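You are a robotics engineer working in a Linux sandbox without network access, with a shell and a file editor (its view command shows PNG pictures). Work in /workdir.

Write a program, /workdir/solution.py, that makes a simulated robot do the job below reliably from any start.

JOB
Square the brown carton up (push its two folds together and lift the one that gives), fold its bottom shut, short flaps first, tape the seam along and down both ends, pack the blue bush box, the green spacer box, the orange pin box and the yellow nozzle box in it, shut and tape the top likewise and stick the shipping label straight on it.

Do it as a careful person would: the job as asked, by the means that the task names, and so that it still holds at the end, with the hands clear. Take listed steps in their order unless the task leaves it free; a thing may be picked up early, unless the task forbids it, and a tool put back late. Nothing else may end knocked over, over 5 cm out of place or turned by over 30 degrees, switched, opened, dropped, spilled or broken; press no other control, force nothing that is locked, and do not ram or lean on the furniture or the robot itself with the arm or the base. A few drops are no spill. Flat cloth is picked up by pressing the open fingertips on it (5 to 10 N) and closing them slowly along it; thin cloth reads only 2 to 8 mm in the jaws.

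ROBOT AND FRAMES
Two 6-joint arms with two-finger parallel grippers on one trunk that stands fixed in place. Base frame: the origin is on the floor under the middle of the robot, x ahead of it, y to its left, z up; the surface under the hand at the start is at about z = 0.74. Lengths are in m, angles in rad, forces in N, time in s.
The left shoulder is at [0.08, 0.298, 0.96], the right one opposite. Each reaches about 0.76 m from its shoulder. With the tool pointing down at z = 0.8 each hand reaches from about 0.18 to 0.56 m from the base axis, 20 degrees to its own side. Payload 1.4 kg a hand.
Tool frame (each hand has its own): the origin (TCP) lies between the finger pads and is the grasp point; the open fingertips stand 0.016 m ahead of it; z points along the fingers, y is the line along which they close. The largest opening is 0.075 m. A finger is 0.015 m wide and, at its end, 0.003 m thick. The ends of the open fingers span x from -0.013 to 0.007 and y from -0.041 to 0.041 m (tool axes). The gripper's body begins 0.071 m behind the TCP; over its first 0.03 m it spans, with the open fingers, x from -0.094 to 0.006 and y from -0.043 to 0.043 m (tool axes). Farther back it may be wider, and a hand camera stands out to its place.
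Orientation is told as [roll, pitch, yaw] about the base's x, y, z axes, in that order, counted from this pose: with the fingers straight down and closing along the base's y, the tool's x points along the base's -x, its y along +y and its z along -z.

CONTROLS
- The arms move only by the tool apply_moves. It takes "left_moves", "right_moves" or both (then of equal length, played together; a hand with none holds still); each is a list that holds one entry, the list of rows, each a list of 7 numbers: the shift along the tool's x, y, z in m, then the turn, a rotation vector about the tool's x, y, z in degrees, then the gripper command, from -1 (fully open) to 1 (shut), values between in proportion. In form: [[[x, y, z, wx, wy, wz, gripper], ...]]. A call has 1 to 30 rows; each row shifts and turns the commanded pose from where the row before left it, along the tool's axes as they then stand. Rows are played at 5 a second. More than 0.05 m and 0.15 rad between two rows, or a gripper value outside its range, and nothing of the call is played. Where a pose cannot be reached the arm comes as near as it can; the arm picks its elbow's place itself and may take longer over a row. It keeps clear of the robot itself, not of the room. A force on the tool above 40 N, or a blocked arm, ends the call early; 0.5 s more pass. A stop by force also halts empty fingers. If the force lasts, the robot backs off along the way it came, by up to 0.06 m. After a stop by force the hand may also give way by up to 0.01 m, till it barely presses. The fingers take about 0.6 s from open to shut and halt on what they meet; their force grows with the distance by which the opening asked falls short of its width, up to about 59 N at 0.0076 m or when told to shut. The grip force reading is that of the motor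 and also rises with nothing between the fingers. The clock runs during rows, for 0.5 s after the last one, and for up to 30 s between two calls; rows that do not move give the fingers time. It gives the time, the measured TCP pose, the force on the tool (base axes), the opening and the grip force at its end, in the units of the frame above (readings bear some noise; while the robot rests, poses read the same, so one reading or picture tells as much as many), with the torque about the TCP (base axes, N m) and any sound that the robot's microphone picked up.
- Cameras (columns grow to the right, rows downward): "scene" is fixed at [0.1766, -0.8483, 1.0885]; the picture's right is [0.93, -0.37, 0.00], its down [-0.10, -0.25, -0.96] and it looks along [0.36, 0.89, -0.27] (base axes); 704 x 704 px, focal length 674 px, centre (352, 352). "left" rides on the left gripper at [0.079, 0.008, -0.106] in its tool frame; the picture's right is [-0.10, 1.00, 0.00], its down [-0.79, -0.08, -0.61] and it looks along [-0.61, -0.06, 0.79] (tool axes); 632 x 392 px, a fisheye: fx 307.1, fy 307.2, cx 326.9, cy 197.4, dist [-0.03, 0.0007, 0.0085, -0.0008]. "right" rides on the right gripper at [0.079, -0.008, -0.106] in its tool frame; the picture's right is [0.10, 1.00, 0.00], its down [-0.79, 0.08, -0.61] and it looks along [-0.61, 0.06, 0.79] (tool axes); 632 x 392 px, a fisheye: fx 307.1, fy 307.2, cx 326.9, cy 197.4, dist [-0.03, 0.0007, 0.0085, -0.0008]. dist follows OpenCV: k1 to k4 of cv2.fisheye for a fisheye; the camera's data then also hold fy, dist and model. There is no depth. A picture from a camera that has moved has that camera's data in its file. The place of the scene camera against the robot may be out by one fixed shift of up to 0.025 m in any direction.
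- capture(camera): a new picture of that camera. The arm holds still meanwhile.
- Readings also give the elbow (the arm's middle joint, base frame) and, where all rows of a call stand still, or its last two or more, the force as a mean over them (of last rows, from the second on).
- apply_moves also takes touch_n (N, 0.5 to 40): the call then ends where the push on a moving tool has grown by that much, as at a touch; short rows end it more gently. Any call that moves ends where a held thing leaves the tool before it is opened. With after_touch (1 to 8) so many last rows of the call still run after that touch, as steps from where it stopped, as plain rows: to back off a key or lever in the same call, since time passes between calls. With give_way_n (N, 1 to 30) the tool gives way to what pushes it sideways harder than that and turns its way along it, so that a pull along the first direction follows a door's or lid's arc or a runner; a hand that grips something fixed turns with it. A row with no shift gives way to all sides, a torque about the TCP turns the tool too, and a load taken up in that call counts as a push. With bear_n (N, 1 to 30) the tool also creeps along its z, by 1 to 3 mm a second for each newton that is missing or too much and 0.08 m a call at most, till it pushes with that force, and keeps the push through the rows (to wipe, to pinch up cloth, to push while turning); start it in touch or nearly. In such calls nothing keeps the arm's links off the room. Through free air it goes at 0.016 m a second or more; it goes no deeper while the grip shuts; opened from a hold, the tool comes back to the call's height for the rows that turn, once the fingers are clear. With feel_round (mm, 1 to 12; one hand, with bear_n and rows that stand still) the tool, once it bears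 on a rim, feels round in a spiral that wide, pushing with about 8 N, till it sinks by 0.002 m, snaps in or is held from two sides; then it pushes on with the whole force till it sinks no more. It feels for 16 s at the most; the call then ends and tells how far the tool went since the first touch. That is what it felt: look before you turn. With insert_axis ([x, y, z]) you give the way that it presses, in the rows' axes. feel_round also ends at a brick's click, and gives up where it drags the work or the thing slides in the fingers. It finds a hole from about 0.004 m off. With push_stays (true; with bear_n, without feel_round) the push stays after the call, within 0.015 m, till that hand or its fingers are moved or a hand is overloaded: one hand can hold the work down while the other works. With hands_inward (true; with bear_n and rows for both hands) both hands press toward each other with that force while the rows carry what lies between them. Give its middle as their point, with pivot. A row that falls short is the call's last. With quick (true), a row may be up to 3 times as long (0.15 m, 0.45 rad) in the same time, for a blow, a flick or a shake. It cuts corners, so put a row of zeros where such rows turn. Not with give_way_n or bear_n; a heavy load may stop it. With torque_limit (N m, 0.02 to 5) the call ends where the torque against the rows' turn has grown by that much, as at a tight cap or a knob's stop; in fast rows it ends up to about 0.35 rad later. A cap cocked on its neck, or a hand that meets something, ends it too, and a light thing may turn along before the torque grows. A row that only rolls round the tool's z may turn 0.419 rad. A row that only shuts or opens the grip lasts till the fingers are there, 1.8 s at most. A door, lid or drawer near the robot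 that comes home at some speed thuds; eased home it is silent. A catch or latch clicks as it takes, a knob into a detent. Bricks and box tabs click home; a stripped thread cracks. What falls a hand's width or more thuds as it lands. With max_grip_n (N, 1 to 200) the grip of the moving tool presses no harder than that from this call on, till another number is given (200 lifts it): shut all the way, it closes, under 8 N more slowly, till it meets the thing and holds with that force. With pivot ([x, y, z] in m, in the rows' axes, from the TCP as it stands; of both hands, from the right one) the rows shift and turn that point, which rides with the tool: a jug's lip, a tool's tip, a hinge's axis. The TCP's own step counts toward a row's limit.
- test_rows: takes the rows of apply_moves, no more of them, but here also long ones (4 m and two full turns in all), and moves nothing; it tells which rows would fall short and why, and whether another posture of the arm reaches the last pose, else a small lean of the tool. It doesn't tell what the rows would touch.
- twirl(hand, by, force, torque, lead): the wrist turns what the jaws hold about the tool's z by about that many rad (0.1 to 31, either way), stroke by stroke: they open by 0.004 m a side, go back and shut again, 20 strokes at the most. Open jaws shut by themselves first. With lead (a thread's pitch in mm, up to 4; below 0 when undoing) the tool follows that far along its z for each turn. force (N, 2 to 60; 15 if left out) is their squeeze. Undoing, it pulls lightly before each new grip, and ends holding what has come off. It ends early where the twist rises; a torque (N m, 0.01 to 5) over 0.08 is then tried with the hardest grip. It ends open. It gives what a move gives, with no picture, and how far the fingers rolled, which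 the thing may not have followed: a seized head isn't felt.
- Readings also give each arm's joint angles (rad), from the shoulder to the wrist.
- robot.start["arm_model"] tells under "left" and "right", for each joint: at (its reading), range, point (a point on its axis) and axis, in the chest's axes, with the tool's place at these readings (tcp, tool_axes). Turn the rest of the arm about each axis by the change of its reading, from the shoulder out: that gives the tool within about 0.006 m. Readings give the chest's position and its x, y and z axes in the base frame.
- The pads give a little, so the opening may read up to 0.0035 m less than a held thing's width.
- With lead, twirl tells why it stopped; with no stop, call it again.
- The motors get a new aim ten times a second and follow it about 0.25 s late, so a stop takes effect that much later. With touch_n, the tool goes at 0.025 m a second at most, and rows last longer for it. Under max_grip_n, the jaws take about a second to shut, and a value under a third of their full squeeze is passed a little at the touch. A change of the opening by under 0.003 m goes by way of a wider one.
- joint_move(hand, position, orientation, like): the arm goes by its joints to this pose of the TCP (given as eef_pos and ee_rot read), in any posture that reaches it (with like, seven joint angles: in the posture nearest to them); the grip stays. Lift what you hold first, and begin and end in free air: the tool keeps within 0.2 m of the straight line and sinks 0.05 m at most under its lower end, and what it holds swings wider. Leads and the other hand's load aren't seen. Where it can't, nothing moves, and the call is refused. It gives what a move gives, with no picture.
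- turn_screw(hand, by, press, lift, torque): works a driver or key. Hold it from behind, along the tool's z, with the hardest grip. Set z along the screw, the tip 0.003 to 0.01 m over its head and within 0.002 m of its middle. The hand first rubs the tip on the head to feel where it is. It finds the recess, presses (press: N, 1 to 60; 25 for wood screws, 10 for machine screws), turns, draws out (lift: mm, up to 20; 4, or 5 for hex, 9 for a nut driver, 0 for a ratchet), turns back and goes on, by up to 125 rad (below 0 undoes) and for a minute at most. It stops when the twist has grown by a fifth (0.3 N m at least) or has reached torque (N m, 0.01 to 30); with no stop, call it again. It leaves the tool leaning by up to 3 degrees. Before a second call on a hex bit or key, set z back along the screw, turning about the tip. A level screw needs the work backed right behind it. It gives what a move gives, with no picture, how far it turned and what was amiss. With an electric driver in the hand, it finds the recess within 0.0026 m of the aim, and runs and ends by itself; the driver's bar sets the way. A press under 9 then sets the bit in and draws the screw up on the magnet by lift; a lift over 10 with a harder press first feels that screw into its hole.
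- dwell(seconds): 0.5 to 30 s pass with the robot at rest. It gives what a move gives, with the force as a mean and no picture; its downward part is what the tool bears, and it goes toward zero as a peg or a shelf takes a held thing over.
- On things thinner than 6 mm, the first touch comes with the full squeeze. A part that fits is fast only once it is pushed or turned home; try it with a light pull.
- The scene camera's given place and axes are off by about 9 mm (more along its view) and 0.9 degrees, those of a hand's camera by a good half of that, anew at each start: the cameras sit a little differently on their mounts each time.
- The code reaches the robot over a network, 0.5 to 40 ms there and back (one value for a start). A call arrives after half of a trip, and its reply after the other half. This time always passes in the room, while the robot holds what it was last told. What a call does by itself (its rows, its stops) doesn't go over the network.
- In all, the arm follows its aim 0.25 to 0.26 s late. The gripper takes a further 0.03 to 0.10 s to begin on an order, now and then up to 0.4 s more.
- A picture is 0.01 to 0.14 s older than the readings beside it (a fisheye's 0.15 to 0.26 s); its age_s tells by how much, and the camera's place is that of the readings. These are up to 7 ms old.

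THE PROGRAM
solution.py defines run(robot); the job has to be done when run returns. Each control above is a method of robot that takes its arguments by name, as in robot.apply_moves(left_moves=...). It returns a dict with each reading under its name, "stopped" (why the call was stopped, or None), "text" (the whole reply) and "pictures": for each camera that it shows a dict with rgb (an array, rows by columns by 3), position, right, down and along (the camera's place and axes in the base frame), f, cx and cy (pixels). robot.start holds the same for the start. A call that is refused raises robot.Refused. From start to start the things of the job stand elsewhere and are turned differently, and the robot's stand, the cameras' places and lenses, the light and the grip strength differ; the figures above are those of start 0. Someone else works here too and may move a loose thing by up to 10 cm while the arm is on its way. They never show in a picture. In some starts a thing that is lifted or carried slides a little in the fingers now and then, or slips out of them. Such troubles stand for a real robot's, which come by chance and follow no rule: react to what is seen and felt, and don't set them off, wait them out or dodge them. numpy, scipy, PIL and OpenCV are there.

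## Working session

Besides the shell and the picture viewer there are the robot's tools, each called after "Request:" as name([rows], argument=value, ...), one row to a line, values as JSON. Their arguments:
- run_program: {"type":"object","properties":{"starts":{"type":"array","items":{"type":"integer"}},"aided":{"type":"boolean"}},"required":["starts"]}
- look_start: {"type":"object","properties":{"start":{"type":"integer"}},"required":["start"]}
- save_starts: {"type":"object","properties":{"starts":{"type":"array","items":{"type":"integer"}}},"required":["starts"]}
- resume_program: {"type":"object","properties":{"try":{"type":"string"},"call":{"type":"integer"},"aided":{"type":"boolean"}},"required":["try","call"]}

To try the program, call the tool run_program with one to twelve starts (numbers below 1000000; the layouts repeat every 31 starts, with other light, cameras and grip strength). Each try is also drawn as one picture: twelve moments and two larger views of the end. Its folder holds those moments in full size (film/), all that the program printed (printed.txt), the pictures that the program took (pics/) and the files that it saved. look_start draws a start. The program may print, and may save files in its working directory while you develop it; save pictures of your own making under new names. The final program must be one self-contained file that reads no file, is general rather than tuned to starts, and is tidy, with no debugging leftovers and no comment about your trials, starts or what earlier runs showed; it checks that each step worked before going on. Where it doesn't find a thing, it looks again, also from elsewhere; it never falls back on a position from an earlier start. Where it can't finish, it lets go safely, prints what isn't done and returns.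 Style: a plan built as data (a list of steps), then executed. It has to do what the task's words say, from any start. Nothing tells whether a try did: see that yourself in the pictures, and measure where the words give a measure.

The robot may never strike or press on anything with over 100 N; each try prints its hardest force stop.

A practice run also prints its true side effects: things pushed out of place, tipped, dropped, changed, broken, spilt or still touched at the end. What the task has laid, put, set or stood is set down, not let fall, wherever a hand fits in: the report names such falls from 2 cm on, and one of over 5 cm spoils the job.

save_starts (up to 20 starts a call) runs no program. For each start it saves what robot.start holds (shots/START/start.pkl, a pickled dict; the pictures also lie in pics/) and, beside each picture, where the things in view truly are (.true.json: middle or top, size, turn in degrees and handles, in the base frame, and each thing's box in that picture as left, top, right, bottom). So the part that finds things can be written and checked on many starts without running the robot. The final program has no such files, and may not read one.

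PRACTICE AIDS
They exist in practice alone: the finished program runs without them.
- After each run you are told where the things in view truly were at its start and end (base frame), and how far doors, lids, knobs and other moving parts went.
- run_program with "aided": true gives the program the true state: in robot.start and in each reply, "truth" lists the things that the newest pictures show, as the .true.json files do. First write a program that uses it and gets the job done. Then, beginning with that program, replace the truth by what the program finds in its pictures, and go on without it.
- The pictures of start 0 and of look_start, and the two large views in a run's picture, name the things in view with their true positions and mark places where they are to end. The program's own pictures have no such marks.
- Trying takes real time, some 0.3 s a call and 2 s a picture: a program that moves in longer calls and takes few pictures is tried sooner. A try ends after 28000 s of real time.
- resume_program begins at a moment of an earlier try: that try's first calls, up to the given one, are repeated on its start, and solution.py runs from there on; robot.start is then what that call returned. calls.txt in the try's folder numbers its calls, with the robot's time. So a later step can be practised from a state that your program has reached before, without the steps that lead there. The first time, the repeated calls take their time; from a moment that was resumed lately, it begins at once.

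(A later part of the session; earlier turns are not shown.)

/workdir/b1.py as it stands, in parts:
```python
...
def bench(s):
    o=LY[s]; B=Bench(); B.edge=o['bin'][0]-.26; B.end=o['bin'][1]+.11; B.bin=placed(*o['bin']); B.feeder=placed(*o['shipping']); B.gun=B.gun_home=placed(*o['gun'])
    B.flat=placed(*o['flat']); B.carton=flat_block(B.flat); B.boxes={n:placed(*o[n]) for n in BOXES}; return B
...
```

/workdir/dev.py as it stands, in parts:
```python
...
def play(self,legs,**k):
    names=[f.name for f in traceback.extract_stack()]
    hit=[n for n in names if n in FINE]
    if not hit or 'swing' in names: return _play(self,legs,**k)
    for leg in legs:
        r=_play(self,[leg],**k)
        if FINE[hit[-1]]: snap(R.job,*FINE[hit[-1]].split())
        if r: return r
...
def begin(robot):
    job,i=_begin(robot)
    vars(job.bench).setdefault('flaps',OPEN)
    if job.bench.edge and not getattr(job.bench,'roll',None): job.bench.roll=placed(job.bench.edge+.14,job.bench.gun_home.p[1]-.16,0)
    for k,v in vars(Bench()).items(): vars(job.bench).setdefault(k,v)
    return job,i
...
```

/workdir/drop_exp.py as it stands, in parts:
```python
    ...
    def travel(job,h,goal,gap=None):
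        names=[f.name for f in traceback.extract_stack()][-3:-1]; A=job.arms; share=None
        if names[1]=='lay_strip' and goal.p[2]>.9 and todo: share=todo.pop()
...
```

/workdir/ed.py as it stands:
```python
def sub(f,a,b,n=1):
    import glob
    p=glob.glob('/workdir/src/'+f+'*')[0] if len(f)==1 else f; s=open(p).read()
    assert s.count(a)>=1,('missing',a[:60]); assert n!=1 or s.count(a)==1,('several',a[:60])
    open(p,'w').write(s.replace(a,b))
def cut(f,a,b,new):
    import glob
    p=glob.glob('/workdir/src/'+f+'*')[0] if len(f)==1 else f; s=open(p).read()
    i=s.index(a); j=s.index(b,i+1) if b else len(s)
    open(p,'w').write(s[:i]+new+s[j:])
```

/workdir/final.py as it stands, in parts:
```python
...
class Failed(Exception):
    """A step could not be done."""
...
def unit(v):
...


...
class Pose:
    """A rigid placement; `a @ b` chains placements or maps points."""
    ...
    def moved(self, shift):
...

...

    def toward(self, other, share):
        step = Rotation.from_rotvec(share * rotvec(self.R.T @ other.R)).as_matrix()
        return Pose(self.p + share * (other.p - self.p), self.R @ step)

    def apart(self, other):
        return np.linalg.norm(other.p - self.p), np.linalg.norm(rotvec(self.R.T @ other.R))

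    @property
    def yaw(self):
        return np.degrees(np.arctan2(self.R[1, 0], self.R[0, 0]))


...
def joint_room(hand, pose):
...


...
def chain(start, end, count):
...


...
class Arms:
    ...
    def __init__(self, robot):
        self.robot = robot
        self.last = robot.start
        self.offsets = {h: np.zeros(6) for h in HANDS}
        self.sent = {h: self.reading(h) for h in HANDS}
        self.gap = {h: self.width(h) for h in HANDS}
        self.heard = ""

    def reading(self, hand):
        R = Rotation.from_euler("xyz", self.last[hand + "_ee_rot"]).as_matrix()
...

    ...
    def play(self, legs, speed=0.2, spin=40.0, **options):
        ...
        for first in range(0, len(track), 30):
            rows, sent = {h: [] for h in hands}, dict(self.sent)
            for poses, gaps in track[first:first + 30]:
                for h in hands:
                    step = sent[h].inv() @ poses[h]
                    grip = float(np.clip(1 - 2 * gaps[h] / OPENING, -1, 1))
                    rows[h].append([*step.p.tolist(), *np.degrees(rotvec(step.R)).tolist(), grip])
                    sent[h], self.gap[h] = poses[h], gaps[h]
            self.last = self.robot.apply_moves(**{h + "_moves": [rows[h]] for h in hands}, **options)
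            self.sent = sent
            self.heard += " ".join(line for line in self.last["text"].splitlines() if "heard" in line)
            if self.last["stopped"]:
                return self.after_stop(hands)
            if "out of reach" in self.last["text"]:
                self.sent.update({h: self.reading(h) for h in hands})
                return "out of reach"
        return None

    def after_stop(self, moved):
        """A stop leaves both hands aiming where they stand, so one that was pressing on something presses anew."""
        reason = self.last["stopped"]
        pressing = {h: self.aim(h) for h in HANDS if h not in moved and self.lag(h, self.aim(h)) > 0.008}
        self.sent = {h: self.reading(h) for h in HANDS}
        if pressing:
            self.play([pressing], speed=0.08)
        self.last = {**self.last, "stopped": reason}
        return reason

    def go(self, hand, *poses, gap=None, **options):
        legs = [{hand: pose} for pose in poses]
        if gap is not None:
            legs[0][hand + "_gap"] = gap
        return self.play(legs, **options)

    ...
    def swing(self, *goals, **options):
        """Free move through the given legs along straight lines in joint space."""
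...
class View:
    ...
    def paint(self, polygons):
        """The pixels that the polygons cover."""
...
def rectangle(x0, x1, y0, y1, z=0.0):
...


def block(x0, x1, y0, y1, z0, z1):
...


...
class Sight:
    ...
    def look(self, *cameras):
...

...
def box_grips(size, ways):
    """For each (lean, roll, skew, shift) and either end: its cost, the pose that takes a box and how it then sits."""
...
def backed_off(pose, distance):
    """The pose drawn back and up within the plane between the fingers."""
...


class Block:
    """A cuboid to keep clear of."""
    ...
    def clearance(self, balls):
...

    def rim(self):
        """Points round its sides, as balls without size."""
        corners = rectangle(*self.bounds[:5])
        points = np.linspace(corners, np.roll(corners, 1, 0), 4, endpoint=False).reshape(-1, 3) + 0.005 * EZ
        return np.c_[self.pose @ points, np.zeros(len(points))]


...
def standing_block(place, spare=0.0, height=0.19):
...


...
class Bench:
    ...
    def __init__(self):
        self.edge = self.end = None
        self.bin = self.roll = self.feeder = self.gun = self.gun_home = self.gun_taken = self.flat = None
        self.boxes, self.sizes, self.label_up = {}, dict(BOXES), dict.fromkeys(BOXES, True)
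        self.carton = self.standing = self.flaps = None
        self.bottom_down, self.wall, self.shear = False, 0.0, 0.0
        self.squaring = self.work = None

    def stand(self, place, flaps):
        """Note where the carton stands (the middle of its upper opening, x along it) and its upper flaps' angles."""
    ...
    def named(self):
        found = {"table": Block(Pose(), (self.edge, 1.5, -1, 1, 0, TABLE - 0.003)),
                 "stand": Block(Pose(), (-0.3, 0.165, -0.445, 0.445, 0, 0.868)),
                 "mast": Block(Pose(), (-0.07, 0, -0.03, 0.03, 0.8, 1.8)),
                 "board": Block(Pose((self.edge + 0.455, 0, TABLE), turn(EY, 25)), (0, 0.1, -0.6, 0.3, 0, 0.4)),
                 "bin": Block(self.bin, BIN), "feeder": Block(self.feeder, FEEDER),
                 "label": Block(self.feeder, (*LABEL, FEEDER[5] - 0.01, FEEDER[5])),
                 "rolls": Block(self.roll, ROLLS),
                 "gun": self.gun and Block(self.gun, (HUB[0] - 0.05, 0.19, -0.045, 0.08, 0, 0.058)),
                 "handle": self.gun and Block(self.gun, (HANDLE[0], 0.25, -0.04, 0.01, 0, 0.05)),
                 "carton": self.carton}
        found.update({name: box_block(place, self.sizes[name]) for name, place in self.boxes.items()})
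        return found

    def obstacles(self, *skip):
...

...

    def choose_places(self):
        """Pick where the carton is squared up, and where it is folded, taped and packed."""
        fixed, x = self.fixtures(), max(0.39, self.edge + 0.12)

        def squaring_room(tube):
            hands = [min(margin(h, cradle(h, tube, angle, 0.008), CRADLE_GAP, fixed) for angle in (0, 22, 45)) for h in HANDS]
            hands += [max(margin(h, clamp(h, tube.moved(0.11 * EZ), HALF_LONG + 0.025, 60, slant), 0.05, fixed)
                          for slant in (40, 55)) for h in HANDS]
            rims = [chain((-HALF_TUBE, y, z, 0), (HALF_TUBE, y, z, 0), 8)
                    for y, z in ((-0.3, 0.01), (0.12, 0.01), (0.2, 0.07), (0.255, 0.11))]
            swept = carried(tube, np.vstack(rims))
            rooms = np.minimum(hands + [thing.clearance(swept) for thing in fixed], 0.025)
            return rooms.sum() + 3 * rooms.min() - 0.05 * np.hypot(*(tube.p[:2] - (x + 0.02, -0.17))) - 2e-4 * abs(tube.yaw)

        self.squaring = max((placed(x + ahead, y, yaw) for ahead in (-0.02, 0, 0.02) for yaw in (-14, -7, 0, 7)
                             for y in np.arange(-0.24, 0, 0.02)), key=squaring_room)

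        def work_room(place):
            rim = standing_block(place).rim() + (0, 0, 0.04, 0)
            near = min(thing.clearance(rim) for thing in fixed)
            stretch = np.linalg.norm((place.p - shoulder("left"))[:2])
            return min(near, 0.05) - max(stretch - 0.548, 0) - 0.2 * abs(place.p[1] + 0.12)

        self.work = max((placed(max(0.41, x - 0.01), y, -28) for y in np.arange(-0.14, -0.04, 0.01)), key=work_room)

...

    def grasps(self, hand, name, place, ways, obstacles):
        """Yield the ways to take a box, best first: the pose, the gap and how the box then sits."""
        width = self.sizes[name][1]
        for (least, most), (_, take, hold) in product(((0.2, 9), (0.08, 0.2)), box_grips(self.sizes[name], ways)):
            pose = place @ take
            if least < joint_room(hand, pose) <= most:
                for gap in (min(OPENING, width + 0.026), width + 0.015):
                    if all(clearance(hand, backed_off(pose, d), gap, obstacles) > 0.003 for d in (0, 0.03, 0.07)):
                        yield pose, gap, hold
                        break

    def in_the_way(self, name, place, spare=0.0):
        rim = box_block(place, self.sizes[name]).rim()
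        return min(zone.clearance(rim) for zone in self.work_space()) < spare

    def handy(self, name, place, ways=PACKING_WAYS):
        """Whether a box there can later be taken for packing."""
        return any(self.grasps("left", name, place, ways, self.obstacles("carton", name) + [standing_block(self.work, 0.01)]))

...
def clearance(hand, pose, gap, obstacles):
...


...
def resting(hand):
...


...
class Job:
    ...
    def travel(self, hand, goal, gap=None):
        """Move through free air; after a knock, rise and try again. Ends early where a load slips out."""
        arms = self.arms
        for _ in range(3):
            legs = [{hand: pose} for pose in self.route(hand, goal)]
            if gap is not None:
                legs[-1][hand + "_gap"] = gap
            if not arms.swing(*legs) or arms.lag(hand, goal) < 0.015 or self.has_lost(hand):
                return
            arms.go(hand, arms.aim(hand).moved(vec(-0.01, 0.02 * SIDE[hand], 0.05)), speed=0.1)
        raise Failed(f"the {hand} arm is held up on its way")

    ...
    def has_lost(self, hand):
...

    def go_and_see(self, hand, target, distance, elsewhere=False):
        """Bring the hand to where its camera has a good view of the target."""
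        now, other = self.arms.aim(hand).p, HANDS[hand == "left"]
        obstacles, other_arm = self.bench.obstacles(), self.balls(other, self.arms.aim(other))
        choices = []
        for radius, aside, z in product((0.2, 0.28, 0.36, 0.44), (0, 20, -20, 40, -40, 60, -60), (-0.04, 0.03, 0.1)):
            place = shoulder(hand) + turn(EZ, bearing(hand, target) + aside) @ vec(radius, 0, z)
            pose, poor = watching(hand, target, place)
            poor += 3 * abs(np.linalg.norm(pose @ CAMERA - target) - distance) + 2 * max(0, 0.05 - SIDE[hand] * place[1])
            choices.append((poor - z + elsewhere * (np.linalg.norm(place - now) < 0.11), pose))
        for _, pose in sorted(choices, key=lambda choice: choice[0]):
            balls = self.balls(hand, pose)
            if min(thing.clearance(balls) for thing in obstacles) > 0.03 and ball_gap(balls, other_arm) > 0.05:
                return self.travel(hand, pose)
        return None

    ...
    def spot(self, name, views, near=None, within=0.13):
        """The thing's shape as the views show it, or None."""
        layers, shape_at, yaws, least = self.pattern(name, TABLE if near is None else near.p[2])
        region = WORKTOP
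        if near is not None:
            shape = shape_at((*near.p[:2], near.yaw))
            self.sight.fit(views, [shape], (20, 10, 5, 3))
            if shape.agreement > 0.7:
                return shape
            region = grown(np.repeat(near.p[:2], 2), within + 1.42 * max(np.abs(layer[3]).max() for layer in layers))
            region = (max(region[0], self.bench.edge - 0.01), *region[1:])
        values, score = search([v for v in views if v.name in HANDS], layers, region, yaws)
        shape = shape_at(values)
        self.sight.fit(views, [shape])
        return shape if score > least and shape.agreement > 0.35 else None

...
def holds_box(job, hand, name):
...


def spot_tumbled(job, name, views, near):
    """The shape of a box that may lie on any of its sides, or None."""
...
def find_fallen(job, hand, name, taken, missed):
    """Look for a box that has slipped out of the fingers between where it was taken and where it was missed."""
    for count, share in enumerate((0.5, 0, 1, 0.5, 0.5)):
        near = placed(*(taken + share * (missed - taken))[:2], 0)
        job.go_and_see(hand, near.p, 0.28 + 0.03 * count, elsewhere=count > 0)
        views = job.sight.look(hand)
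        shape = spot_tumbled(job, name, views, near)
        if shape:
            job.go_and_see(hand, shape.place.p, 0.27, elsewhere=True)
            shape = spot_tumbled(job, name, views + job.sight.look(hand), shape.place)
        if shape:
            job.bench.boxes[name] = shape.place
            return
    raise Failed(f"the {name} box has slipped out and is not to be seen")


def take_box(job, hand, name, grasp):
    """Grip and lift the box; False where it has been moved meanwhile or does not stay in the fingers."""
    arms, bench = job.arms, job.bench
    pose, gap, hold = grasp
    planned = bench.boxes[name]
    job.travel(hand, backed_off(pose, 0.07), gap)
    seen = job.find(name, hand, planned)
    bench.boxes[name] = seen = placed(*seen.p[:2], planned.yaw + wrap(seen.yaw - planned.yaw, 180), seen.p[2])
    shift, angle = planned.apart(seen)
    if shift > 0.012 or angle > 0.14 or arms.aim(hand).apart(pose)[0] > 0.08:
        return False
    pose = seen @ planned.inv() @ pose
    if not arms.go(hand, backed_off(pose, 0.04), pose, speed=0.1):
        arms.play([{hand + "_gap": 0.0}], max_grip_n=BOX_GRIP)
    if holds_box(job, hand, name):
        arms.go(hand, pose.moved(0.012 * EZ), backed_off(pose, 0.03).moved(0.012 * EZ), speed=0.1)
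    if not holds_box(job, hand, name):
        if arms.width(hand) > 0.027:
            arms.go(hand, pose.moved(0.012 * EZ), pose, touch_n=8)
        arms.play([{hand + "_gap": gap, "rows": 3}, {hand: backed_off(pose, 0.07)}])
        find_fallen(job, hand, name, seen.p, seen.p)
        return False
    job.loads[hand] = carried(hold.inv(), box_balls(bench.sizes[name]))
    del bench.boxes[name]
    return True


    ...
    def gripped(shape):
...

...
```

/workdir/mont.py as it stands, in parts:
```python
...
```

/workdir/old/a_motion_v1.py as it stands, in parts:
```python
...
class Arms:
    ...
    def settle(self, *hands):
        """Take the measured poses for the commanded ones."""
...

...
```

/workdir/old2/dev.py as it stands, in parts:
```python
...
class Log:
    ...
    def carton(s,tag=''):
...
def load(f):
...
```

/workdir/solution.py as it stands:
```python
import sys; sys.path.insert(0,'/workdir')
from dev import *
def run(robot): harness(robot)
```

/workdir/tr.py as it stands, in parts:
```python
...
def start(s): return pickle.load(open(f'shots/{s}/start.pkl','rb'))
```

```bash
cd /workdir; grep -h "row's line" runs/102_start1/log.txt | head -1 | cut -c150-; grep -h -A3 "row's line" runs/102_start1/calls.txt | head -5 | cut -c1-600; cat > /tmp/a.py <<'E'
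import sys; sys.path.insert(0,'/workdir')
from dev import *
for d in sorted(glob.glob('/workdir/runs/102_*')+glob.glob('/workdir/runs/098_*')):
    o=d[14:]+' '
    for i in (1,2,7,9,10,11,12,13,18):
        f=glob.glob(d+'/state_%02d_*'%i)
        if f:
            A=pickle.load(open(f[0],'rb'))[0].arms
            o+='%d:'%i+'/'.join('%.0f,%.1f'%(1000*A.sent[h].apart(A.reading(h))[0],57.3*A.sent[h].apart(A.reading(h))[1]) for h in HANDS)+' '
    print(o)
E
python3 /tmp/a.py
```

```text
ce on the tool changed by as much as was asked; the commanded pose now lies on the row's line
098_start18 1:2,0.3/1,0.4 2:2,0.4/1,0.2 7:2,0.8/3,0.6 9:3,0.4/3,0.4 10:1,0.6/3,0.7 11:1,0.7/3,0.9 12:3,1.0/4,0.8 13:4,0.4/3,0.7 
098_start19 1:3,0.3/1,0.4 2:1,0.3/1,0.5 7:1,0.1/2,0.5 9:4,0.4/3,0.3 10:3,0.9/2,0.2 11:5,0.4/1,0.3 12:5,1.1/1,0.6 13:3,0.9/1,0.6 18:9,1.2/2,0.9 
098_start20 1:2,0.6/2,0.2 2:3,0.3/2,0.3 7:4,0.4/2,0.3 9:4,0.4/2,0.2 10:3,0.2/2,0.5 11:4,0.3/2,0.5 12:3,0.1/2,0.5 13:4,0.4/3,0.5 18:5,0.5/2,0.3 
098_start22 1:1,0.3/1,0.5 2:4,0.6/2,0.2 7:3,1.2/4,0.4 9:4,0.5/2,0.3 10:4,1.0/5,0.3 11:2,0.3/5,0.3 12:3,0.3/5,0.5 13:4,0.7/5,0.6 18:10,0.4/5,0.3 
098_start23 1:2,0.3/1,0.1 2:2,0.4/0,0.6 7:2,0.1/4,0.3 9:3,0.6/1,0.3 10:1,0.4/3,0.3 11:4,0.4/3,0.4 12:4,1.1/3,0.4 13:2,0.3/3,0.5 18:2,0.2/3,0.5 
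098_start25 1:5,0.1/1,0.1 2:2,0.7/1,0.2 7:4,0.2/2,0.8 9:3,0.5/1,0.7 10:3,0.3/3,0.7 11:4,0.5/2,0.8 12:5,1.0/2,0.8 13:5,0.9/4,0.6 18:10,0.9/2,0.6 
098_start26 1:2,0.4/1,0.2 2:1,0.2/1,0.4 7:1,0.2/1,0.4 9:2,0.2/2,0.4 10:3,0.4/3,0.4 11:4,0.4/2,0.5 12:4,0.5/2,0.6 13:3,0.6/2,0.7 18:6,0.4/2,0.7 
098_start27 1:2,0.1/1,0.3 2:2,0.1/1,0.3 7:3,0.4/3,0.4 9:4,0.2/3,0.3 10:2,0.5/2,0.3 11:3,0.6/1,0.5 12:3,0.7/2,0.6 13:2,0.6/2,0.6 18:4,0.9/3,0.5 
098_start28 1:2,0.3/1,0.3 2:2,0.3/1,0.3 7:4,0.3/2,0.4 9:2,0.3/3,0.2 10:2,0.4/3,0.3 11:2,0.7/3,0.4 12:3,0.6/3,0.4 13:3,0.4/3,0.4 18:4,0.1/4,0.7 
098_start29 1:3,0.3/3,0.3 2:2,0.3/1,0.4 7:2,0.8/2,0.4 9:2,0.6/5,0.4 10:3,0.4/2,0.6 11:4,0.0/2,0.9 12:4,1.0/1,0.9 13:5,0.5/2,1.0 18:8,0.5/2,0.6 
098_start30 1:2,0.4/2,0.2 2:2,0.4/1,0.2 7:4,0.5/3,0.4 9:3,0.3/2,0.4 10:1,0.5/2,0.4 11:2,0.5/2,0.4 12:2,0.5/2,0.7 13:2,0.3/3,0.9 18:5,0.3/2,0.2 
098_start55 1:3,0.5/2,0.2 2:1,0.5/2,0.4 
102_start1 1:2,0.2/1,0.3 2:2,0.6/0,0.0 7:14,5.6/3,0.3 
102_start126 1:3,0.5/1,0.4 2:2,0.3/0,0.0 7:2,0.5/2,0.2 9:3,0.5/2,0.2 10:2,0.3/0,0.0 11:5,0.1/0,0.1 12:3,0.9/0,0.0 13:2,0.9/0,0.0 18:7,0.6/2,0.3 
102_start127 1:3,0.3/1,0.5 2:3,0.3/1,0.5 7:1,0.3/3,0.3 9:3,0.2/3,0.5 10:3,0.4/0,0.0 11:2,0.5/0,0.1 12:3,0.4/0,0.0 13:2,0.4/0,0.0 18:3,0.2/1,0.5 
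102_start128 1:2,0.3/0,0.3 2:1,0.5/0,0.0 7:2,1.0/0,0.5 9:2,0.6/2,0.5 10:2,0.3/0,0.0 11:2,0.4/0,0.0 
102_start129 1:1,0.1/1,0.4 2:2,0.2/0,0.3 7:3,0.4/2,0.3 9:3,0.4/2,0.2 10:1,0.5/0,0.0 11:2,0.7/0,0.0 12:1,0.4/0,0.0 13:4,0.8/0,0.0 18:6,0.4/2,0.2 
102_start130 1:1,0.2/1,0.2 2:2,0.6/1,0.2 7:2,0.9/2,0.4 9:2,0.5/1,0.2 10:2,0.4/0,0.1 11:2,0.2/0,0.0 12:3,0.9/0,0.0 13:2,0.2/0,0.0 
102_start137 1:3,0.1/2,0.2 
102_start138 1:2,0.3/3,0.5 2:4,0.7/0,0.2 7:7,0.8/3,0.6 9:4,0.3/2,0.7 10:4,0.4/0,0.0 11:1,0.4/0,0.0 12:3,0.3/0,0.0 13:6,0.8/0,0.0 18:3,0.7/1,0.2 
102_start139 1:3,0.3/1,0.2 2:2,0.5/0,0.0 7:2,0.4/2,0.3 9:2,0.2/2,0.5 10:2,1.1/0,0.0 11:4,0.9/1,0.2 12:3,0.3/0,0.1 13:3,0.5/0,0.0 18:9,0.7/1,0.5 
102_start142 1:1,0.3/1,0.1 
102_start145 1:3,0.4/2,0.1 2:1,0.5/0,0.0 7:3,0.3/2,0.7 9:2,0.2/2,0.4 10:3,0.8/0,0.1 11:2,0.9/0,0.4 12:1,0.3/0,0.0 
102_start148 1:2,0.3/1,0.3 2:1,0.6/2,0.5 7:2,0.2/6,1.0 9:2,0.4/2,0.9 10:2,0.5/0,0.0 11:4,0.5/0,0.0 12:3,0.4/0,0.0 13:4,0.9/0,0.0 18:9,0.8/2,0.2 
```

```bash
cd /workdir; awk '/== 12/,0' runs/102_start145/log.txt | sed -E 's/ c\[.*//; s/ in\[.*//' | head -24 | cut -c1-140; sed -n 55,101p src/k_tape.py
```

```text
== 12 pack the yellow nozzle box
#401 t665 pack:32>travel:78 |r [306 -292 1020] F[2 -2 2] w74.9
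#402 t670 take_box:50>travel:78 |l [376 190 842] F[0 0 1] w71.1
#403 t670 take_box:51>find:146 left
   fit yellow [407 184] [125.0] a0.53 n100
#404 t674 go_and_see:112>travel:78 |l [481 152 920] F[-5 2 -1] w71.1
#405 t674 take_box:51>find:146 left
   fit yellow [399 189] [125.0] a0.94 n79
#406 t675 pack:32>travel:78 |r [305 -292 1020] F[0 0 0] w74.9
#407 t678 take_box:50>travel:78 |l [374 192 841] F[2 -1 -1] w71.1
#408 t678 take_box:51>find:146 left
   fit yellow [406 184] [126.0] a0.53 n100
#409 t682 go_and_see:112>travel:78 |l [480 153 920] F[-4 2 -1] w71.1
#410 t682 take_box:51>find:146 left
   fit yellow [399 188] [125.0] a0.94 n78
#411 t683 pack:32>travel:78 |r [305 -292 1020] F[0 0 0] w74.9
#412 t687 take_box:50>travel:78 |l [374 191 840] F[3 -1 0] w71.1
#413 t687 take_box:51>find:146 left
   fit yellow [405 184] [126.0] a0.53 n100
#414 t691 go_and_see:112>travel:78 |l [481 150 920] F[-4 2 -1] w71.1
#415 t691 take_box:51>find:146 left
   fit yellow [399 187] [125.0] a0.94 n78
#416 t692 pack:32>travel:78 |r [305 -292 1020] F[-1 1 0] w74.9
#417 t695 take_box:50>travel:78 |l [375 189 840] F[2 0 -1] w71.1
def holds_gun(job):
    return 0.014 < job.arms.width("right") < 0.028


def check_gun(job):
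    if not holds_gun(job):
        raise Slipped


def gun_reach(grip, *places):
    return min(joint_room("right", backed_off(gun_frame(place) @ grip, distance)) for place in places for distance in (0, 0.07))


def gun_rest(bench):
    """A place near the gun where it can be taken the way round that taping needs."""
    obstacles = bench.obstacles("gun", "handle", "table", "carton") + [standing_block(bench.work, 0.035)]

    def merit(place):
        reach = min(gun_reach(grip, place) for grip in (GUN_GRIPS[0], TAPING_GRIP))
        room = min(thing.clearance(carried(gun_frame(place), GUN_BALLS)) for thing in obstacles)
        shift, angle = bench.gun.apart(place)
        return min(reach, 0.2) + 5 * min(room, 0.03, place.p[0] - bench.edge) - 0.5 * shift - 0.03 * angle

    return max((bench.gun.moved(vec(x, y, 0)).turned(EZ, angle) for angle in range(0, 91, 10)
                for x in (0, -0.03, 0.03, -0.07, -0.12, -0.17) for y in (0, -0.04, -0.08, 0.04, 0.08)), key=merit)


def take_gun(job, take, grip):
    """Grip and lift the gun; False where it has been moved meanwhile or does not stay in the fingers."""
    arms, bench = job.arms, job.bench
    job.travel("right", backed_off(gun_frame(bench.gun) @ take, 0.09), GUN_GAP)
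    bench.gun = job.find("gun", "right", bench.gun)
    pose = gun_frame(bench.gun) @ take
    if not np.all(np.less(arms.aim("right").apart(backed_off(pose, 0.09)), (0.02, 0.15))):
        return False
    bench.gun_home = bench.gun_home or bench.gun
    if not arms.go("right", backed_off(pose, 0.05), pose, speed=0.1):
        arms.play([{"right_gap": 0.0, "rows": 5}], max_grip_n=200)
    if holds_gun(job):
        arms.go("right", *(bearing_gun(pose.moved(z * EZ) @ grip.inv(), grip) for z in (0, 0.012)), speed=0.08)
    if not holds_gun(job):
        arms.play([{"right_gap": GUN_GAP, "rows": 3}, {"right": backed_off(pose, 0.07)}])
        return False
    bench.gun_taken, bench.gun, job.loads["right"] = (bench.gun, grip), None, carried(grip.inv(), GUN_BALLS)
    return True
```

```bash
cd /workdir; for d in runs/102_* runs/098_*; do echo -n "${d:5} "; grep -h "lay_strip:2[0-9]* |l" $d/log.txt | sed -E 's/ c\[.*//; s/ in\[.*//; s/ w[0-9.]+.*//; s/^#[0-9]+ t[0-9]+ tape_seam:[0-9]+>lay_strip:[0-9]+ \|l //' | awk 'NR%5>=2 && NR%5<=4' | tr '\n' ';'; echo; done
```

```text
102_start1 [471 -74 953] F[-6 5 -3];[468 -76 938] F[-4 4 25];[466 -76 933] F[-6 5 35];
102_start126 [483 -84 972] F[6 -4 2];[483 -82 944] F[0 0 15];[481 -81 943] F[-1 0 18];[462 -72 886] F[-5 4 0];[462 -72 859] F[-3 3 20];[460 -70 857] F[-4 3 23];
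102_start127 [486 -109 983] F[1 0 0];[490 -112 954] F[2 -1 12];[490 -110 952] F[-3 4 14];[471 -101 899] F[-3 3 -1];[470 -99 868] F[-3 4 14];[468 -98 866] F[-2 2 19];
102_start128 [482 -90 969] F[3 -3 0];[481 -90 943] F[-3 2 14];[479 -89 942] F[0 0 18];
102_start129 [490 -89 962] F[2 -2 2];[490 -91 940] F[-3 4 20];[489 -89 939] F[-2 3 20];[472 -81 880] F[-4 4 0];[470 -80 856] F[-6 5 21];[468 -79 855] F[-2 3 22];
102_start130 [478 -82 958] F[-7 5 -3];[478 -82 935] F[-6 4 17];[476 -81 934] F[-2 2 20];[464 -72 875] F[-6 4 -1];[462 -72 850] F[-2 4 19];[460 -71 849] F[-2 3 20];
102_start137 
102_start138 [491 -67 968] F[-6 4 -2];[490 -66 943] F[-1 1 18];[489 -65 941] F[-3 2 19];[470 -69 883] F[-5 3 -1];[467 -67 859] F[-1 3 20];[466 -66 857] F[-2 2 23];
102_start139 [455 -76 970] F[-5 5 -2];[455 -77 945] F[0 1 18];[454 -76 943] F[-2 1 20];[461 -90 886] F[-5 5 -1];[457 -91 861] F[-4 6 20];[456 -89 860] F[-1 2 22];
102_start142 
102_start145 [466 -80 958] F[-5 4 -1];[459 -82 942] F[-5 5 26];[465 -92 955] F[0 0 10];
102_start148 [539 -46 977] F[4 -2 1];[540 -44 951] F[0 1 16];[539 -43 949] F[-1 0 18];[522 -47 890] F[-6 5 -1];[520 -46 865] F[-1 2 18];[518 -46 864] F[-2 1 19];
098_start18 [484 -98 974] F[0 1 -1];[484 -99 952] F[0 1 15];[483 -98 950] F[-1 1 17];
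098_start19 [477 -86 960] F[-1 0 1];[475 -85 936] F[-3 4 17];[475 -84 936] F[-2 2 18];[465 -75 876] F[3 -2 1];[461 -72 851] F[-6 6 24];[460 -71 851] F[-3 4 21];
098_start20 [486 -98 976] F[-1 2 0];[486 -96 949] F[1 -1 13];[485 -95 947] F[0 0 15];[463 -78 888] F[-4 4 -1];[461 -78 864] F[-2 2 19];[459 -78 862] F[-1 3 21];
098_start22 [535 -55 975] F[1 0 0];[534 -55 948] F[0 1 13];[533 -55 946] F[-5 3 19];[513 -64 894] F[-5 3 0];[510 -64 866] F[0 1 15];[508 -63 863] F[0 1 21];[514 -65 894] F[-5 4 -2];[512 -63 866] F[0 0 13];[509 -63 863] F[-4 2 20];
098_start23 [498 -86 972] F[-6 4 -2];[497 -87 945] F[-1 0 16];[496 -85 944] F[-2 1 19];[474 -87 886] F[0 1 0];[472 -87 860] F[-2 3 19];[470 -86 859] F[-3 3 22];
098_start25 [470 -94 980] F[-6 5 -3];[467 -94 949] F[2 0 14];[466 -92 948] F[1 -1 16];[469 -92 890] F[-2 1 1];[467 -92 864] F[-2 4 19];[466 -91 861] F[-4 4 23];
098_start26 [529 -43 968] F[-6 4 -1];[530 -44 944] F[-1 2 18];[529 -41 942] F[-2 1 18];[517 -45 884] F[-6 4 -1];[513 -46 859] F[-2 4 19];[512 -45 859] F[0 1 20];
098_start27 [471 -95 965] F[6 -5 1];[471 -95 942] F[-1 0 17];[470 -94 941] F[-1 1 18];[457 -99 883] F[0 0 0];[455 -98 858] F[-1 3 20];[453 -97 857] F[-1 0 19];
098_start28 [490 -84 972] F[-4 5 -2];[488 -85 945] F[-2 2 18];[487 -85 943] F[-2 3 18];[462 -97 888] F[-4 4 0];[461 -97 861] F[-3 2 17];[459 -96 860] F[-3 3 18];
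098_start29 [472 -82 967] F[2 -1 -1];[470 -81 937] F[0 2 16];[470 -80 936] F[-2 2 18];[462 -76 876] F[-6 4 0];[459 -75 852] F[-5 4 19];[458 -73 851] F[-1 0 20];
098_start30 [483 -103 959] F[0 -1 2];[483 -104 936] F[-4 3 18];[482 -102 934] F[-3 2 19];[462 -90 877] F[-6 5 -1];[460 -90 852] F[-4 6 19];[459 -88 851] F[-3 4 20];
098_start55 [555 -67 1046] F[7 -5 2];[550 -62 994] F[7 -3 2];[533 -48 1020] F[6 -4 2];
```

```bash
cd /workdir; grep "stopped\|reach\|^==" runs/102_start145/log.txt | sed -E 's/ c\[.*rw=[0-9]+//' | cut -c1-230 | head -20; grep -B8 -A1 "passed its limit" runs/102_start145/log.txt | sed -E 's/ t[0-9]+ / /' | cut -c1-190
```

```text
== 0 look the table over
== 1 make room for the carton
#31 t63 shift_a_box:98>set_box:80 |l [263 376 772] F[-1 0 -2] w49.8stopped in row 1 (left hand): the force on the tool changed by as much as was asked; the commanded pose now lies on the row's line
== 2 square the carton up
== 3 stand it bottom up
== 4 bring it to the working place
== 5 fold the bottom shut
== 6 tape the bottom
#215 t319 move_gun:211>lay_gun:170 |r [377 -564 771] F[1 -4 2] w21.7 c[383 -200 876] t90 in[422 -123 921] y-27.0 bbf=76 fbf=76 ftf=2 lbf=96 rbf=89stopped in row 1 (right hand): the force on the tool changed by as much as was asked
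#265 t388 tape_seam:317>lay_strip:280 |l [465 -92 955] F[0 0 10] w0.4stopped in row 2 (left hand): the force on the tool passed its limit at 42 N (the readings are from after the stop); the commanded
#289 t431 tape_seam:318>lay_gun:170 |r [375 -558 756] F[-1 1 2] w21.7 c[400 -208 876] t90 in[432 -127 921] y-22.0 bbf=90 fbf=90 lbf=96 rbf=90stopped in row 2 (right hand): the force on the tool changed by as much as was asked; the
== 7 turn the carton over
== 8 bring it to the working place again
== 9 pack the blue bush box
#362 t604 pack:41>set_box:80 |l [439 -196 801] F[2 -4 1] w49.8stopped in row 1 (left hand): the force on the tool changed by as much as was asked; the commanded pose now lies on the row's line
== 10 pack the green spacer box
== 11 pack the orange pin box
#396 t658 pack:41>set_box:80 |l [441 -191 826] F[-1 2 0] w39.9 c[363 -201 792] t90 bbf=90 fbf=90 lbf=90stopped in row 1 (left hand): the force on the tool changed by as much as was asked; the commanded pose now lies on the row's l
== 12 pack the yellow nozzle box
#257 lay_strip:278>roll_tape:249 |r [349 -74 1112] F[0 -1 0] w21.7 c[381 -197 876] t90 in[421 -120 921] y-28.0 bbf=90 btf=3 fbf=90 lbf=96 rbf=90 rw=88
#258 lay_strip:278>roll_tape:249 |r [325 -62 1108] F[2 0 4] w21.7 c[381 -197 876] t90 in[421 -120 921] y-28.0 bbf=90 btf=3 fbf=90 lbf=96 rbf=90 rw=88heard: rip
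#259 lay_strip:278>roll_tape:249 |r [298 -51 1103] F[-2 -1 0] w21.7 c[381 -197 876] t90 in[421 -120 921] y-28.0 bbf=90 btf=3 fbf=90 lbf=96 rbf=90 rw=88heard: rip
#260 lay_strip:278>roll_tape:249 |r [273 -38 1098] F[0 1 -1] w21.7 c[381 -197 876] t90 in[421 -120 921] y-28.0 bbf=90 btf=3 fbf=90 lbf=96 rbf=90 rw=88heard: rip
#261 lay_strip:278>roll_tape:249 |r [248 -26 1092] F[0 -1 2] w21.7 c[381 -197 876] t90 in[421 -120 921] y-28.0 bbf=90 btf=3 fbf=90 lbf=96 rbf=90 rw=88heard: rip
#262 lay_strip:278>roll_tape:249 |r [221 -16 1073] F[-1 0 2] w21.7 c[381 -197 876] t90 in[421 -121 921] y-28.0 bbf=90 fbf=90 lbf=96 rbf=90 rw=88heard: rip
#263 tape_seam:317>lay_strip:279 |l [466 -80 958] F[-5 4 -1] w0.0 c[381 -197 876] t90 in[421 -121 921] y-28.0 bbf=90 fbf=90 lbf=96 rbf=90 rw=88
#264 tape_seam:317>lay_strip:280 |l [459 -82 942] F[-5 5 26] w0.0 c[378 -203 876] t90 in[419 -126 921] y-28.0 bbf=90 fbf=90 lbf=96 rbf=90 rw=88
#265 tape_seam:317>lay_strip:280 |l [465 -92 955] F[0 0 10] w0.4 c[378 -206 876] t90 in[419 -130 921] y-28.0 bbf=90 btf=-3 fbf=90 lbf=96 rbf=90 rw=88stopped in row 2 (left hand): the force o
#266 tape_seam:317>lay_strip:280 |r [227 -14 1074] F[-3 1 3] w21.7 c[378 -206 876] t90 in[419 -129 921] y-28.0 bbf=90 btf=-2 fbf=90 lbf=96 rbf=90 rw=88
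```

```bash
cd /workdir; cp -r src src_102; cat > e.py <<'E'
from ed import *
sub('a','''        self.heard = ""

    def reading''','''        self.heard, self.unsure = "", set()

    def reading''')
sub('a','''            self.last = self.robot.apply_moves(**{h + "_moves": [rows[h]] for h in hands}, **options)
''','''            still = {h: self.reading(h) for h in HANDS if h not in hands}
            self.last = self.robot.apply_moves(**{h + "_moves": [rows[h]] for h in hands}, **options)
''')
sub('a','return self.after_stop(hands)','return self.after_stop(still)')
sub('a','''                return "out of reach"
''','''                self.unsure.update(hands)
                return "out of reach"
''')
cut('a','    def after_stop','        if pressing:','''    def after_stop(self, still):
        """A stop leaves both hands aiming where they stood, so a still one that was pressing on something presses anew."""
        reason = self.last["stopped"]
        pressing = {h: self.aim(h) for h, stood in still.items() if stood.apart(self.sent[h])[0] > 0.008}
        self.sent, self.unsure = {h: still.get(h, self.reading(h)) for h in HANDS}, set(HANDS)
''')
sub('a','''    def go(self, hand''','''    def settle(self, hand):
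        """After a stop a hand's aim is known only roughly, till it hangs free and empty as now."""
        if hand in self.unsure:
            self.unsure.remove(hand)
            goal = self.aim(hand)
            if self.lag(hand, goal) > 0.003:
                self.sent[hand] = self.reading(hand)
                self.go(hand, goal)

    def go(self, hand''')
cut('g','            if not arms.swing(*legs) or','        raise Failed(f"the {hand} arm','''            trouble = arms.swing(*legs)
            if not trouble and self.loads[hand] is None:
                arms.settle(hand)
            if not trouble or arms.lag(hand, goal) < 0.015 or self.has_lost(hand):
                return
            homeward = unit((resting(hand).p - arms.aim(hand).p) * (1, 1, 0))
            arms.go(hand, arms.aim(hand).moved(0.02 * homeward + 0.05 * EZ), speed=0.1)
''')
sub('f','''    def rim(self):''','''    def faces(self):
        return (self.pose @ block(*self.bounds))[np.array(BLOCK_FACES)]

    def screens(self, eye, target):
        """Whether it stands between an eye and what lies round a target."""
        rays = chain((*eye, 0), (*target, 0.025), 14)
        return self.clearance(rays[:-1]) < min(0, self.clearance(rays[-1:])) > -0.025

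    def rim(self):''')
sub('f','''                 "board":''','''                 "fence": Block(Pose(), (-0.5, 1.5, self.end + 0.105, 1, 0, 2)),
                 "board":''')
sub('f','''        self.squaring = self.work = None
''','''        self.squaring = self.work = None
        self.blocked = []
''')
cut('f','    def grasps','    def in_the_way','''    def grasps(self, hand, name, place, ways, obstacles, spares=(0.009, 0.003)):
        """Yield the ways to take a box, best first: the pose, the gap and how the box then sits."""
        width = self.sizes[name][1]
        for spare, (least, most), (_, take, hold) in product(spares, ((0.2, 9), (0.08, 0.2)), box_grips(self.sizes[name], ways)):
            pose = place @ take
            if least < joint_room(hand, pose) <= most and not any(pose.is_near(other, 0.015, 0.2) for other in self.blocked):
                for gap in (min(OPENING, width + 0.026), width + 0.015):
                    if all(clearance(hand, backed_off(pose, d), gap, obstacles) > spare for d in (0, 0.03, 0.07)):
                        yield pose, gap, hold
                        break

''')
sub('f','''        return any(self.grasps("left", name, place, ways, self.obstacles("carton", name) + [standing_block(self.work, 0.01)]))''',
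'''        obstacles = self.obstacles("carton", name) + [standing_block(self.work, 0.01)]
        return any(self.grasps("left", name, place, ways, obstacles, spares=[0.004]))''')
sub('a','''    @property
    def yaw''','''    def is_near(self, other, shift, angle):
        return np.all(np.less(self.apart(other), (shift, angle)))

    @property
    def yaw''')
E
python3 e.py; grep -n "np.less" src/*.py
```

```text
src/a_motion.py:93:        return np.all(np.less(self.apart(other), (shift, angle)))
src/i_carton.py:134:        if bench.wall or np.all(np.less(start.apart(goal), (0.02, 0.09))):
src/i_carton.py:302:        if shape and np.all(np.less(start.apart(gripped(shape)), (0.01, 0.05))):
src/j_flaps.py:83:        if np.all(np.less(start.apart(goal), vec(0.015 if bench.boxes else 0.025, 0.09) * (1 + attempt / 5))):
src/k_tape.py:88:    if not np.all(np.less(arms.aim("right").apart(backed_off(pose, 0.09)), (0.02, 0.15))):
src/k_tape.py:207:        if np.all(np.less(bench.gun.apart(goal), vec(0.016, 0.15) * (1 + attempt / 7))):
```

```bash
cd /workdir; cat > e.py <<'E'
from ed import *
cut('f','    def screens','    def rim','''    def screens(self, eye, target, spread):
        """Whether it stands between an eye and some of the spots spread round a target."""
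        spots = np.c_[target + rectangle(-spread, spread, -spread, spread, 0.02), np.zeros(4)]
        return any(self.clearance(chain(spot, (*eye, 0), 24)) < 0 < self.clearance(spot[None]) for spot in spots)

''')
sub('i','np.all(np.less(start.apart(goal), (0.02, 0.09)))','start.is_near(goal, 0.02, 0.09)')
sub('i','np.all(np.less(start.apart(gripped(shape)), (0.01, 0.05)))','start.is_near(gripped(shape), 0.01, 0.05)')
sub('j','np.all(np.less(start.apart(goal), vec(0.015 if bench.boxes else 0.025, 0.09) * (1 + attempt / 5)))','start.is_near(goal, *vec(0.015 if bench.boxes else 0.025, 0.09) * (1 + attempt / 5))')
sub('k','not np.all(np.less(arms.aim("right").apart(backed_off(pose, 0.09)), (0.02, 0.15)))','not arms.aim("right").is_near(backed_off(pose, 0.09), 0.02, 0.15)')
sub('k','np.all(np.less(bench.gun.apart(goal), vec(0.016, 0.15) * (1 + attempt / 7)))','bench.gun.is_near(goal, *vec(0.016, 0.15) * (1 + attempt / 7))')
sub('f','''    def choose_places''','''    def screens(self, eye, target, spread):
        """The fixtures that hide a part of what lies round the target."""
        return [thing for thing in (Block(self.bin, BIN), Block(self.feeder, FEEDER)) if thing.screens(eye, target, spread)]

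    def choose_places''')
sub('g','''            choices.append((poor - z +''','''            poor += bool(self.bench.screens(pose @ CAMERA, target, 0.02)) + self.bench.carton.screens(pose @ CAMERA, target, 0.02)
            choices.append((poor - z +''')
sub('g','''        if near is not None:
            shape = shape_at''','''        if near is not None:
            for view in views * (name in BOXES):
                view.hidden |= view.paint(face for thing in self.bench.screens(view.pose.p, near.p, 0.03) for face in thing.faces())
            shape = shape_at''')
cut('h','    shift, angle = planned.apart(seen)','    if holds_box(job, hand, name):','''    if not planned.is_near(seen, 0.015, 0.14):
        return False
    pose = seen @ planned.inv() @ pose
    if arms.lag(hand, pose) > 0.09:
        job.travel(hand, backed_off(pose, 0.07), gap)
    arms.go(hand, backed_off(pose, 0.04), speed=0.1)
    if arms.go(hand, pose, touch_n=18) and arms.lag(hand, pose) > 0.008:
        bench.blocked.append(pose)
    else:
        arms.play([{hand + "_gap": 0.0}], max_grip_n=BOX_GRIP)
''')
sub('h','''        if arms.width(hand) > 0.027:
''','''        if arms.gap[hand] < 0.027 < arms.width(hand):
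''')
sub('h','''            shape = spot_tumbled(job, name, views + job.sight.look(hand), shape.place)
''','''            both = spot_tumbled(job, name, views + job.sight.look(hand), shape.place)
            shape = both or (shape.agreement > 0.85 and spot_tumbled(job, name, views, shape.place))
''')
E
python3 e.py; grep -n "def begin" -A8 dev.py | tail -8; sed -i 's/    for k,v in vars(Bench()).items(): vars(job.bench).setdefault(k,v)/&\n    vars(job.arms).setdefault("unsure",set(HANDS))/' dev.py; awk '/== 16/,0' runs/102_start130/log.txt | sed -E 's/ c\[.*//; s/ in\[.*//' | grep -v "travel:78" | cut -c1-150; tail -3 runs/102_start130/printed.txt
```

```text
131-    job,i=_begin(robot)
132-    vars(job.bench).setdefault('flaps',OPEN)
133-    if job.bench.edge and not getattr(job.bench,'roll',None): job.bench.roll=placed(job.bench.edge+.14,job.bench.gun_home.p[1]-.16,0)
134-    for k,v in vars(Bench()).items(): vars(job.bench).setdefault(k,v)
135-    return job,i
136-def true_gun(A,gr):
137-    x=[x for x in A.last['truth'] if 'gun' in x['name']][0]; G=A.pose('right')@gr.inv()
138-    def mk(v): return Pose(G.p+v[:3],Rotation.from_rotvec(v[3:]).as_matrix()@G.R)
== 16 stick the label on
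#625 t957 take_label:108>find:146 left
   fit dark [626 -24] [25.0] a0.60 n98
   fit dark [625 -26] [22.0] a0.44 n99
#628 t966 stick_label:132>take_label:113 left
   fit dark [619 -33] [27.0] a0.46 n107
   fit white [616 -32] [26.0, 1.0] a0.43 n49
#629 t968 stick_label:132>take_label:119 |l [528 -20 812] F[-2 1 2] w29.6
#630 t970 stick_label:132>take_label:120 |l [567 -6 812] F[-3 2 3] w0.0
#631 t975 stick_label:132>take_label:122 |l [540 -18 917] F[3 -1 -2] w0.0
#632 t975 stick_label:132>take_label:123 left
#634 t978 run:3>stick_label:134 |l [396 -124 929] F[-2 2 2] w0.0 |r [443 -303 992] F[3 -2 1] w74.8
#635 t978 run:3>stick_label:135 right
#636 t978 run:3>stick_label:135 scene
   fit card [422 -136] [-25.0, -2.0, 86.0, 87.0, 90.0, 89.0, 90.0, 90.0, 90.0, 90.0] a0.84 n361
   fit white [-5 -15] [-6.726, 27.875] a0.32 n63
#637 t982 run:3>stick_label:139 |l [380 -117 871] F[-4 6 14] w0.0
#638 t983 run:3>stick_label:140 |r [444 -188 893] F[-4 -1 0] w0.0
#639 t984 run:3>stick_label:141 |r [442 -189 863] F[1 2 6] w0.0
#640 t985 run:3>stick_label:141 |r [442 -189 863] F[2 2 7] w0.0
#641 t987 run:3>stick_label:147 |r [428 -176 862] F[2 1 8] w0.0
#642 t990 run:3>stick_label:148 |l [334 -52 905] F[2 -1 -3] w12.0
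#644 t997 run:3>stick_label:151 |r [428 -168 863] F[-1 -1 1] w48.8
#645 t1003 run:3>stick_label:152 |r [400 -171 866] F[-3 -1 1] w48.8
#646 t1010 run:3>stick_label:152 |r [380 -162 861] F[1 0 11] w48.8
#647 t1014 run:3>stick_label:152 |r [393 -138 874] F[1 0 -2] w48.8
#648 t1016 run:3>stick_label:153 |r [442 -304 991] F[-3 2 -2] w74.8
#649 t1016 run:3>stick_label:154 right
#650 t1016 run:3>stick_label:154 scene
   fit card [423 -147] [-25.0, -2.0, 87.0, 87.0, 90.0, 89.0, 90.0, 90.0, 90.0, 90.0] a0.97 n377
   fit white [393 -184] [-19.0, 1.0] a0.94 n74
0#27   NOTE #33 t62 shift_a_box:97>take_box:60 stopped in row 3 (left hand): the held thing left the tool
1#69 2#98 3#117 4#138 5#234 6#322 7#360 8#371 9#388 10#405 11#422 12#439 13#535 14#612 15#623 FAILED 16 #650 the label does not lie straight on the carton
```

```bash
cd /workdir; python3 mont.py 3 640 runs/102_start130/o62[58]_*.png runs/102_start130/o63[256]_*.png runs/102_start130/o649_*; for d in runs/102_* runs/098_*; do awk '/== 16/,0' $d/log.txt | grep "fit white" | sed 's/fit white//; s/ n[0-9]*//' | tr '\n' ';' | tr -s ' '; grep -o "DONE.* t[0-9]" $d/printed.txt | grep -o " y[-0-9.]*" ; done | grep .
```

```text
 [623 208] [0.0, 1.0] a0.83; [-2 -8] [-0.232, 40.168] a0.58; [400 -155] [-25.0, 1.0] a0.94; y0.1
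 [666 217] [2.0, 1.0] a0.83; [-3 -4] [-0.719, 39.641] a0.69; [405 -157] [-29.0, 1.0] a0.95; y-2.0
 [673 54] [-0.0, 1.0] a0.80; [-2 -15] [0.235, 39.869] a0.72; [405 -176] [-28.0, 1.0] a0.94; y-0.2
 [616 -32] [26.0, 1.0] a0.43; [-5 -15] [-6.726, 27.875] a0.32; [393 -184] [-19.0, 1.0] a0.94; [631 113] [27.0, 1.0] a0.79; [3 -10] [0.788, 40.399] a0.73; [394 -161] [-26.0, 1.0] a0.89; y0.2
 [639 62] [-32.0, 1.0] a0.73; [-19 3] [-2.578, 36.99] a0.68; [417 -169] [-28.0, 1.0] a0.94; y0.9
 [735 86] [-29.0, 1.0] a0.73; [452 -140] [-24.0, 1.0] a0.94; y0.8
 [611 7] [-7.0, 1.0] a0.91; [4 -17] [0.958, 38.372] a0.70; [394 -159] [-26.0, 1.0] a0.93; y0.9
 [676 103] [-2.0, 1.0] a0.81; [1 -16] [-0.797, 39.77] a0.68; [395 -134] [-26.0, 1.0] a0.94; y-1.2
 [725 89] [-6.0, 1.0] a0.67; [-6 0] [-0.755, 39.803] a0.76; [451 -120] [-27.0, 1.0] a0.94; y0.3
 [722 117] [13.0, 1.0] a0.81; [1 -12] [-1.246, 42.379] a0.47; [405 -146] [-27.0, 1.0] a0.95; y0.5
 [618 158] [1.0, 1.0] a0.82; [6 -11] [0.678, 37.972] a0.53; [401 -159] [-30.0, 1.0] a0.94; y-2.1
 [750 51] [-6.0, 1.0] a0.90; [-7 -7] [0.215, 40.111] a0.60; [440 -105] [-30.0, 1.0] a0.94; y-1.1
 [609 63] [14.0, 1.0] a0.87; [-1 -14] [0.639, 41.722] a0.58; [387 -161] [-30.0, 1.0] a0.94; y-1.1
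 [693 157] [17.0, 1.0] a0.76; [-1 -19] [-1.129, 41.445] a0.63; [399 -169] [-26.0, 1.0] a0.94; y0.3
 [651 107] [-12.0, 1.0] a0.73; [5 -14] [0.234, 40.541] a0.57; [403 -162] [-26.0, 1.0] a0.94; y-0.1
 [720 72] [21.0, 1.0] a0.77; [-4 -16] [0.279, 41.988] a0.57; [386 -163] [-29.0, 1.0] a0.94; y-0.8
```

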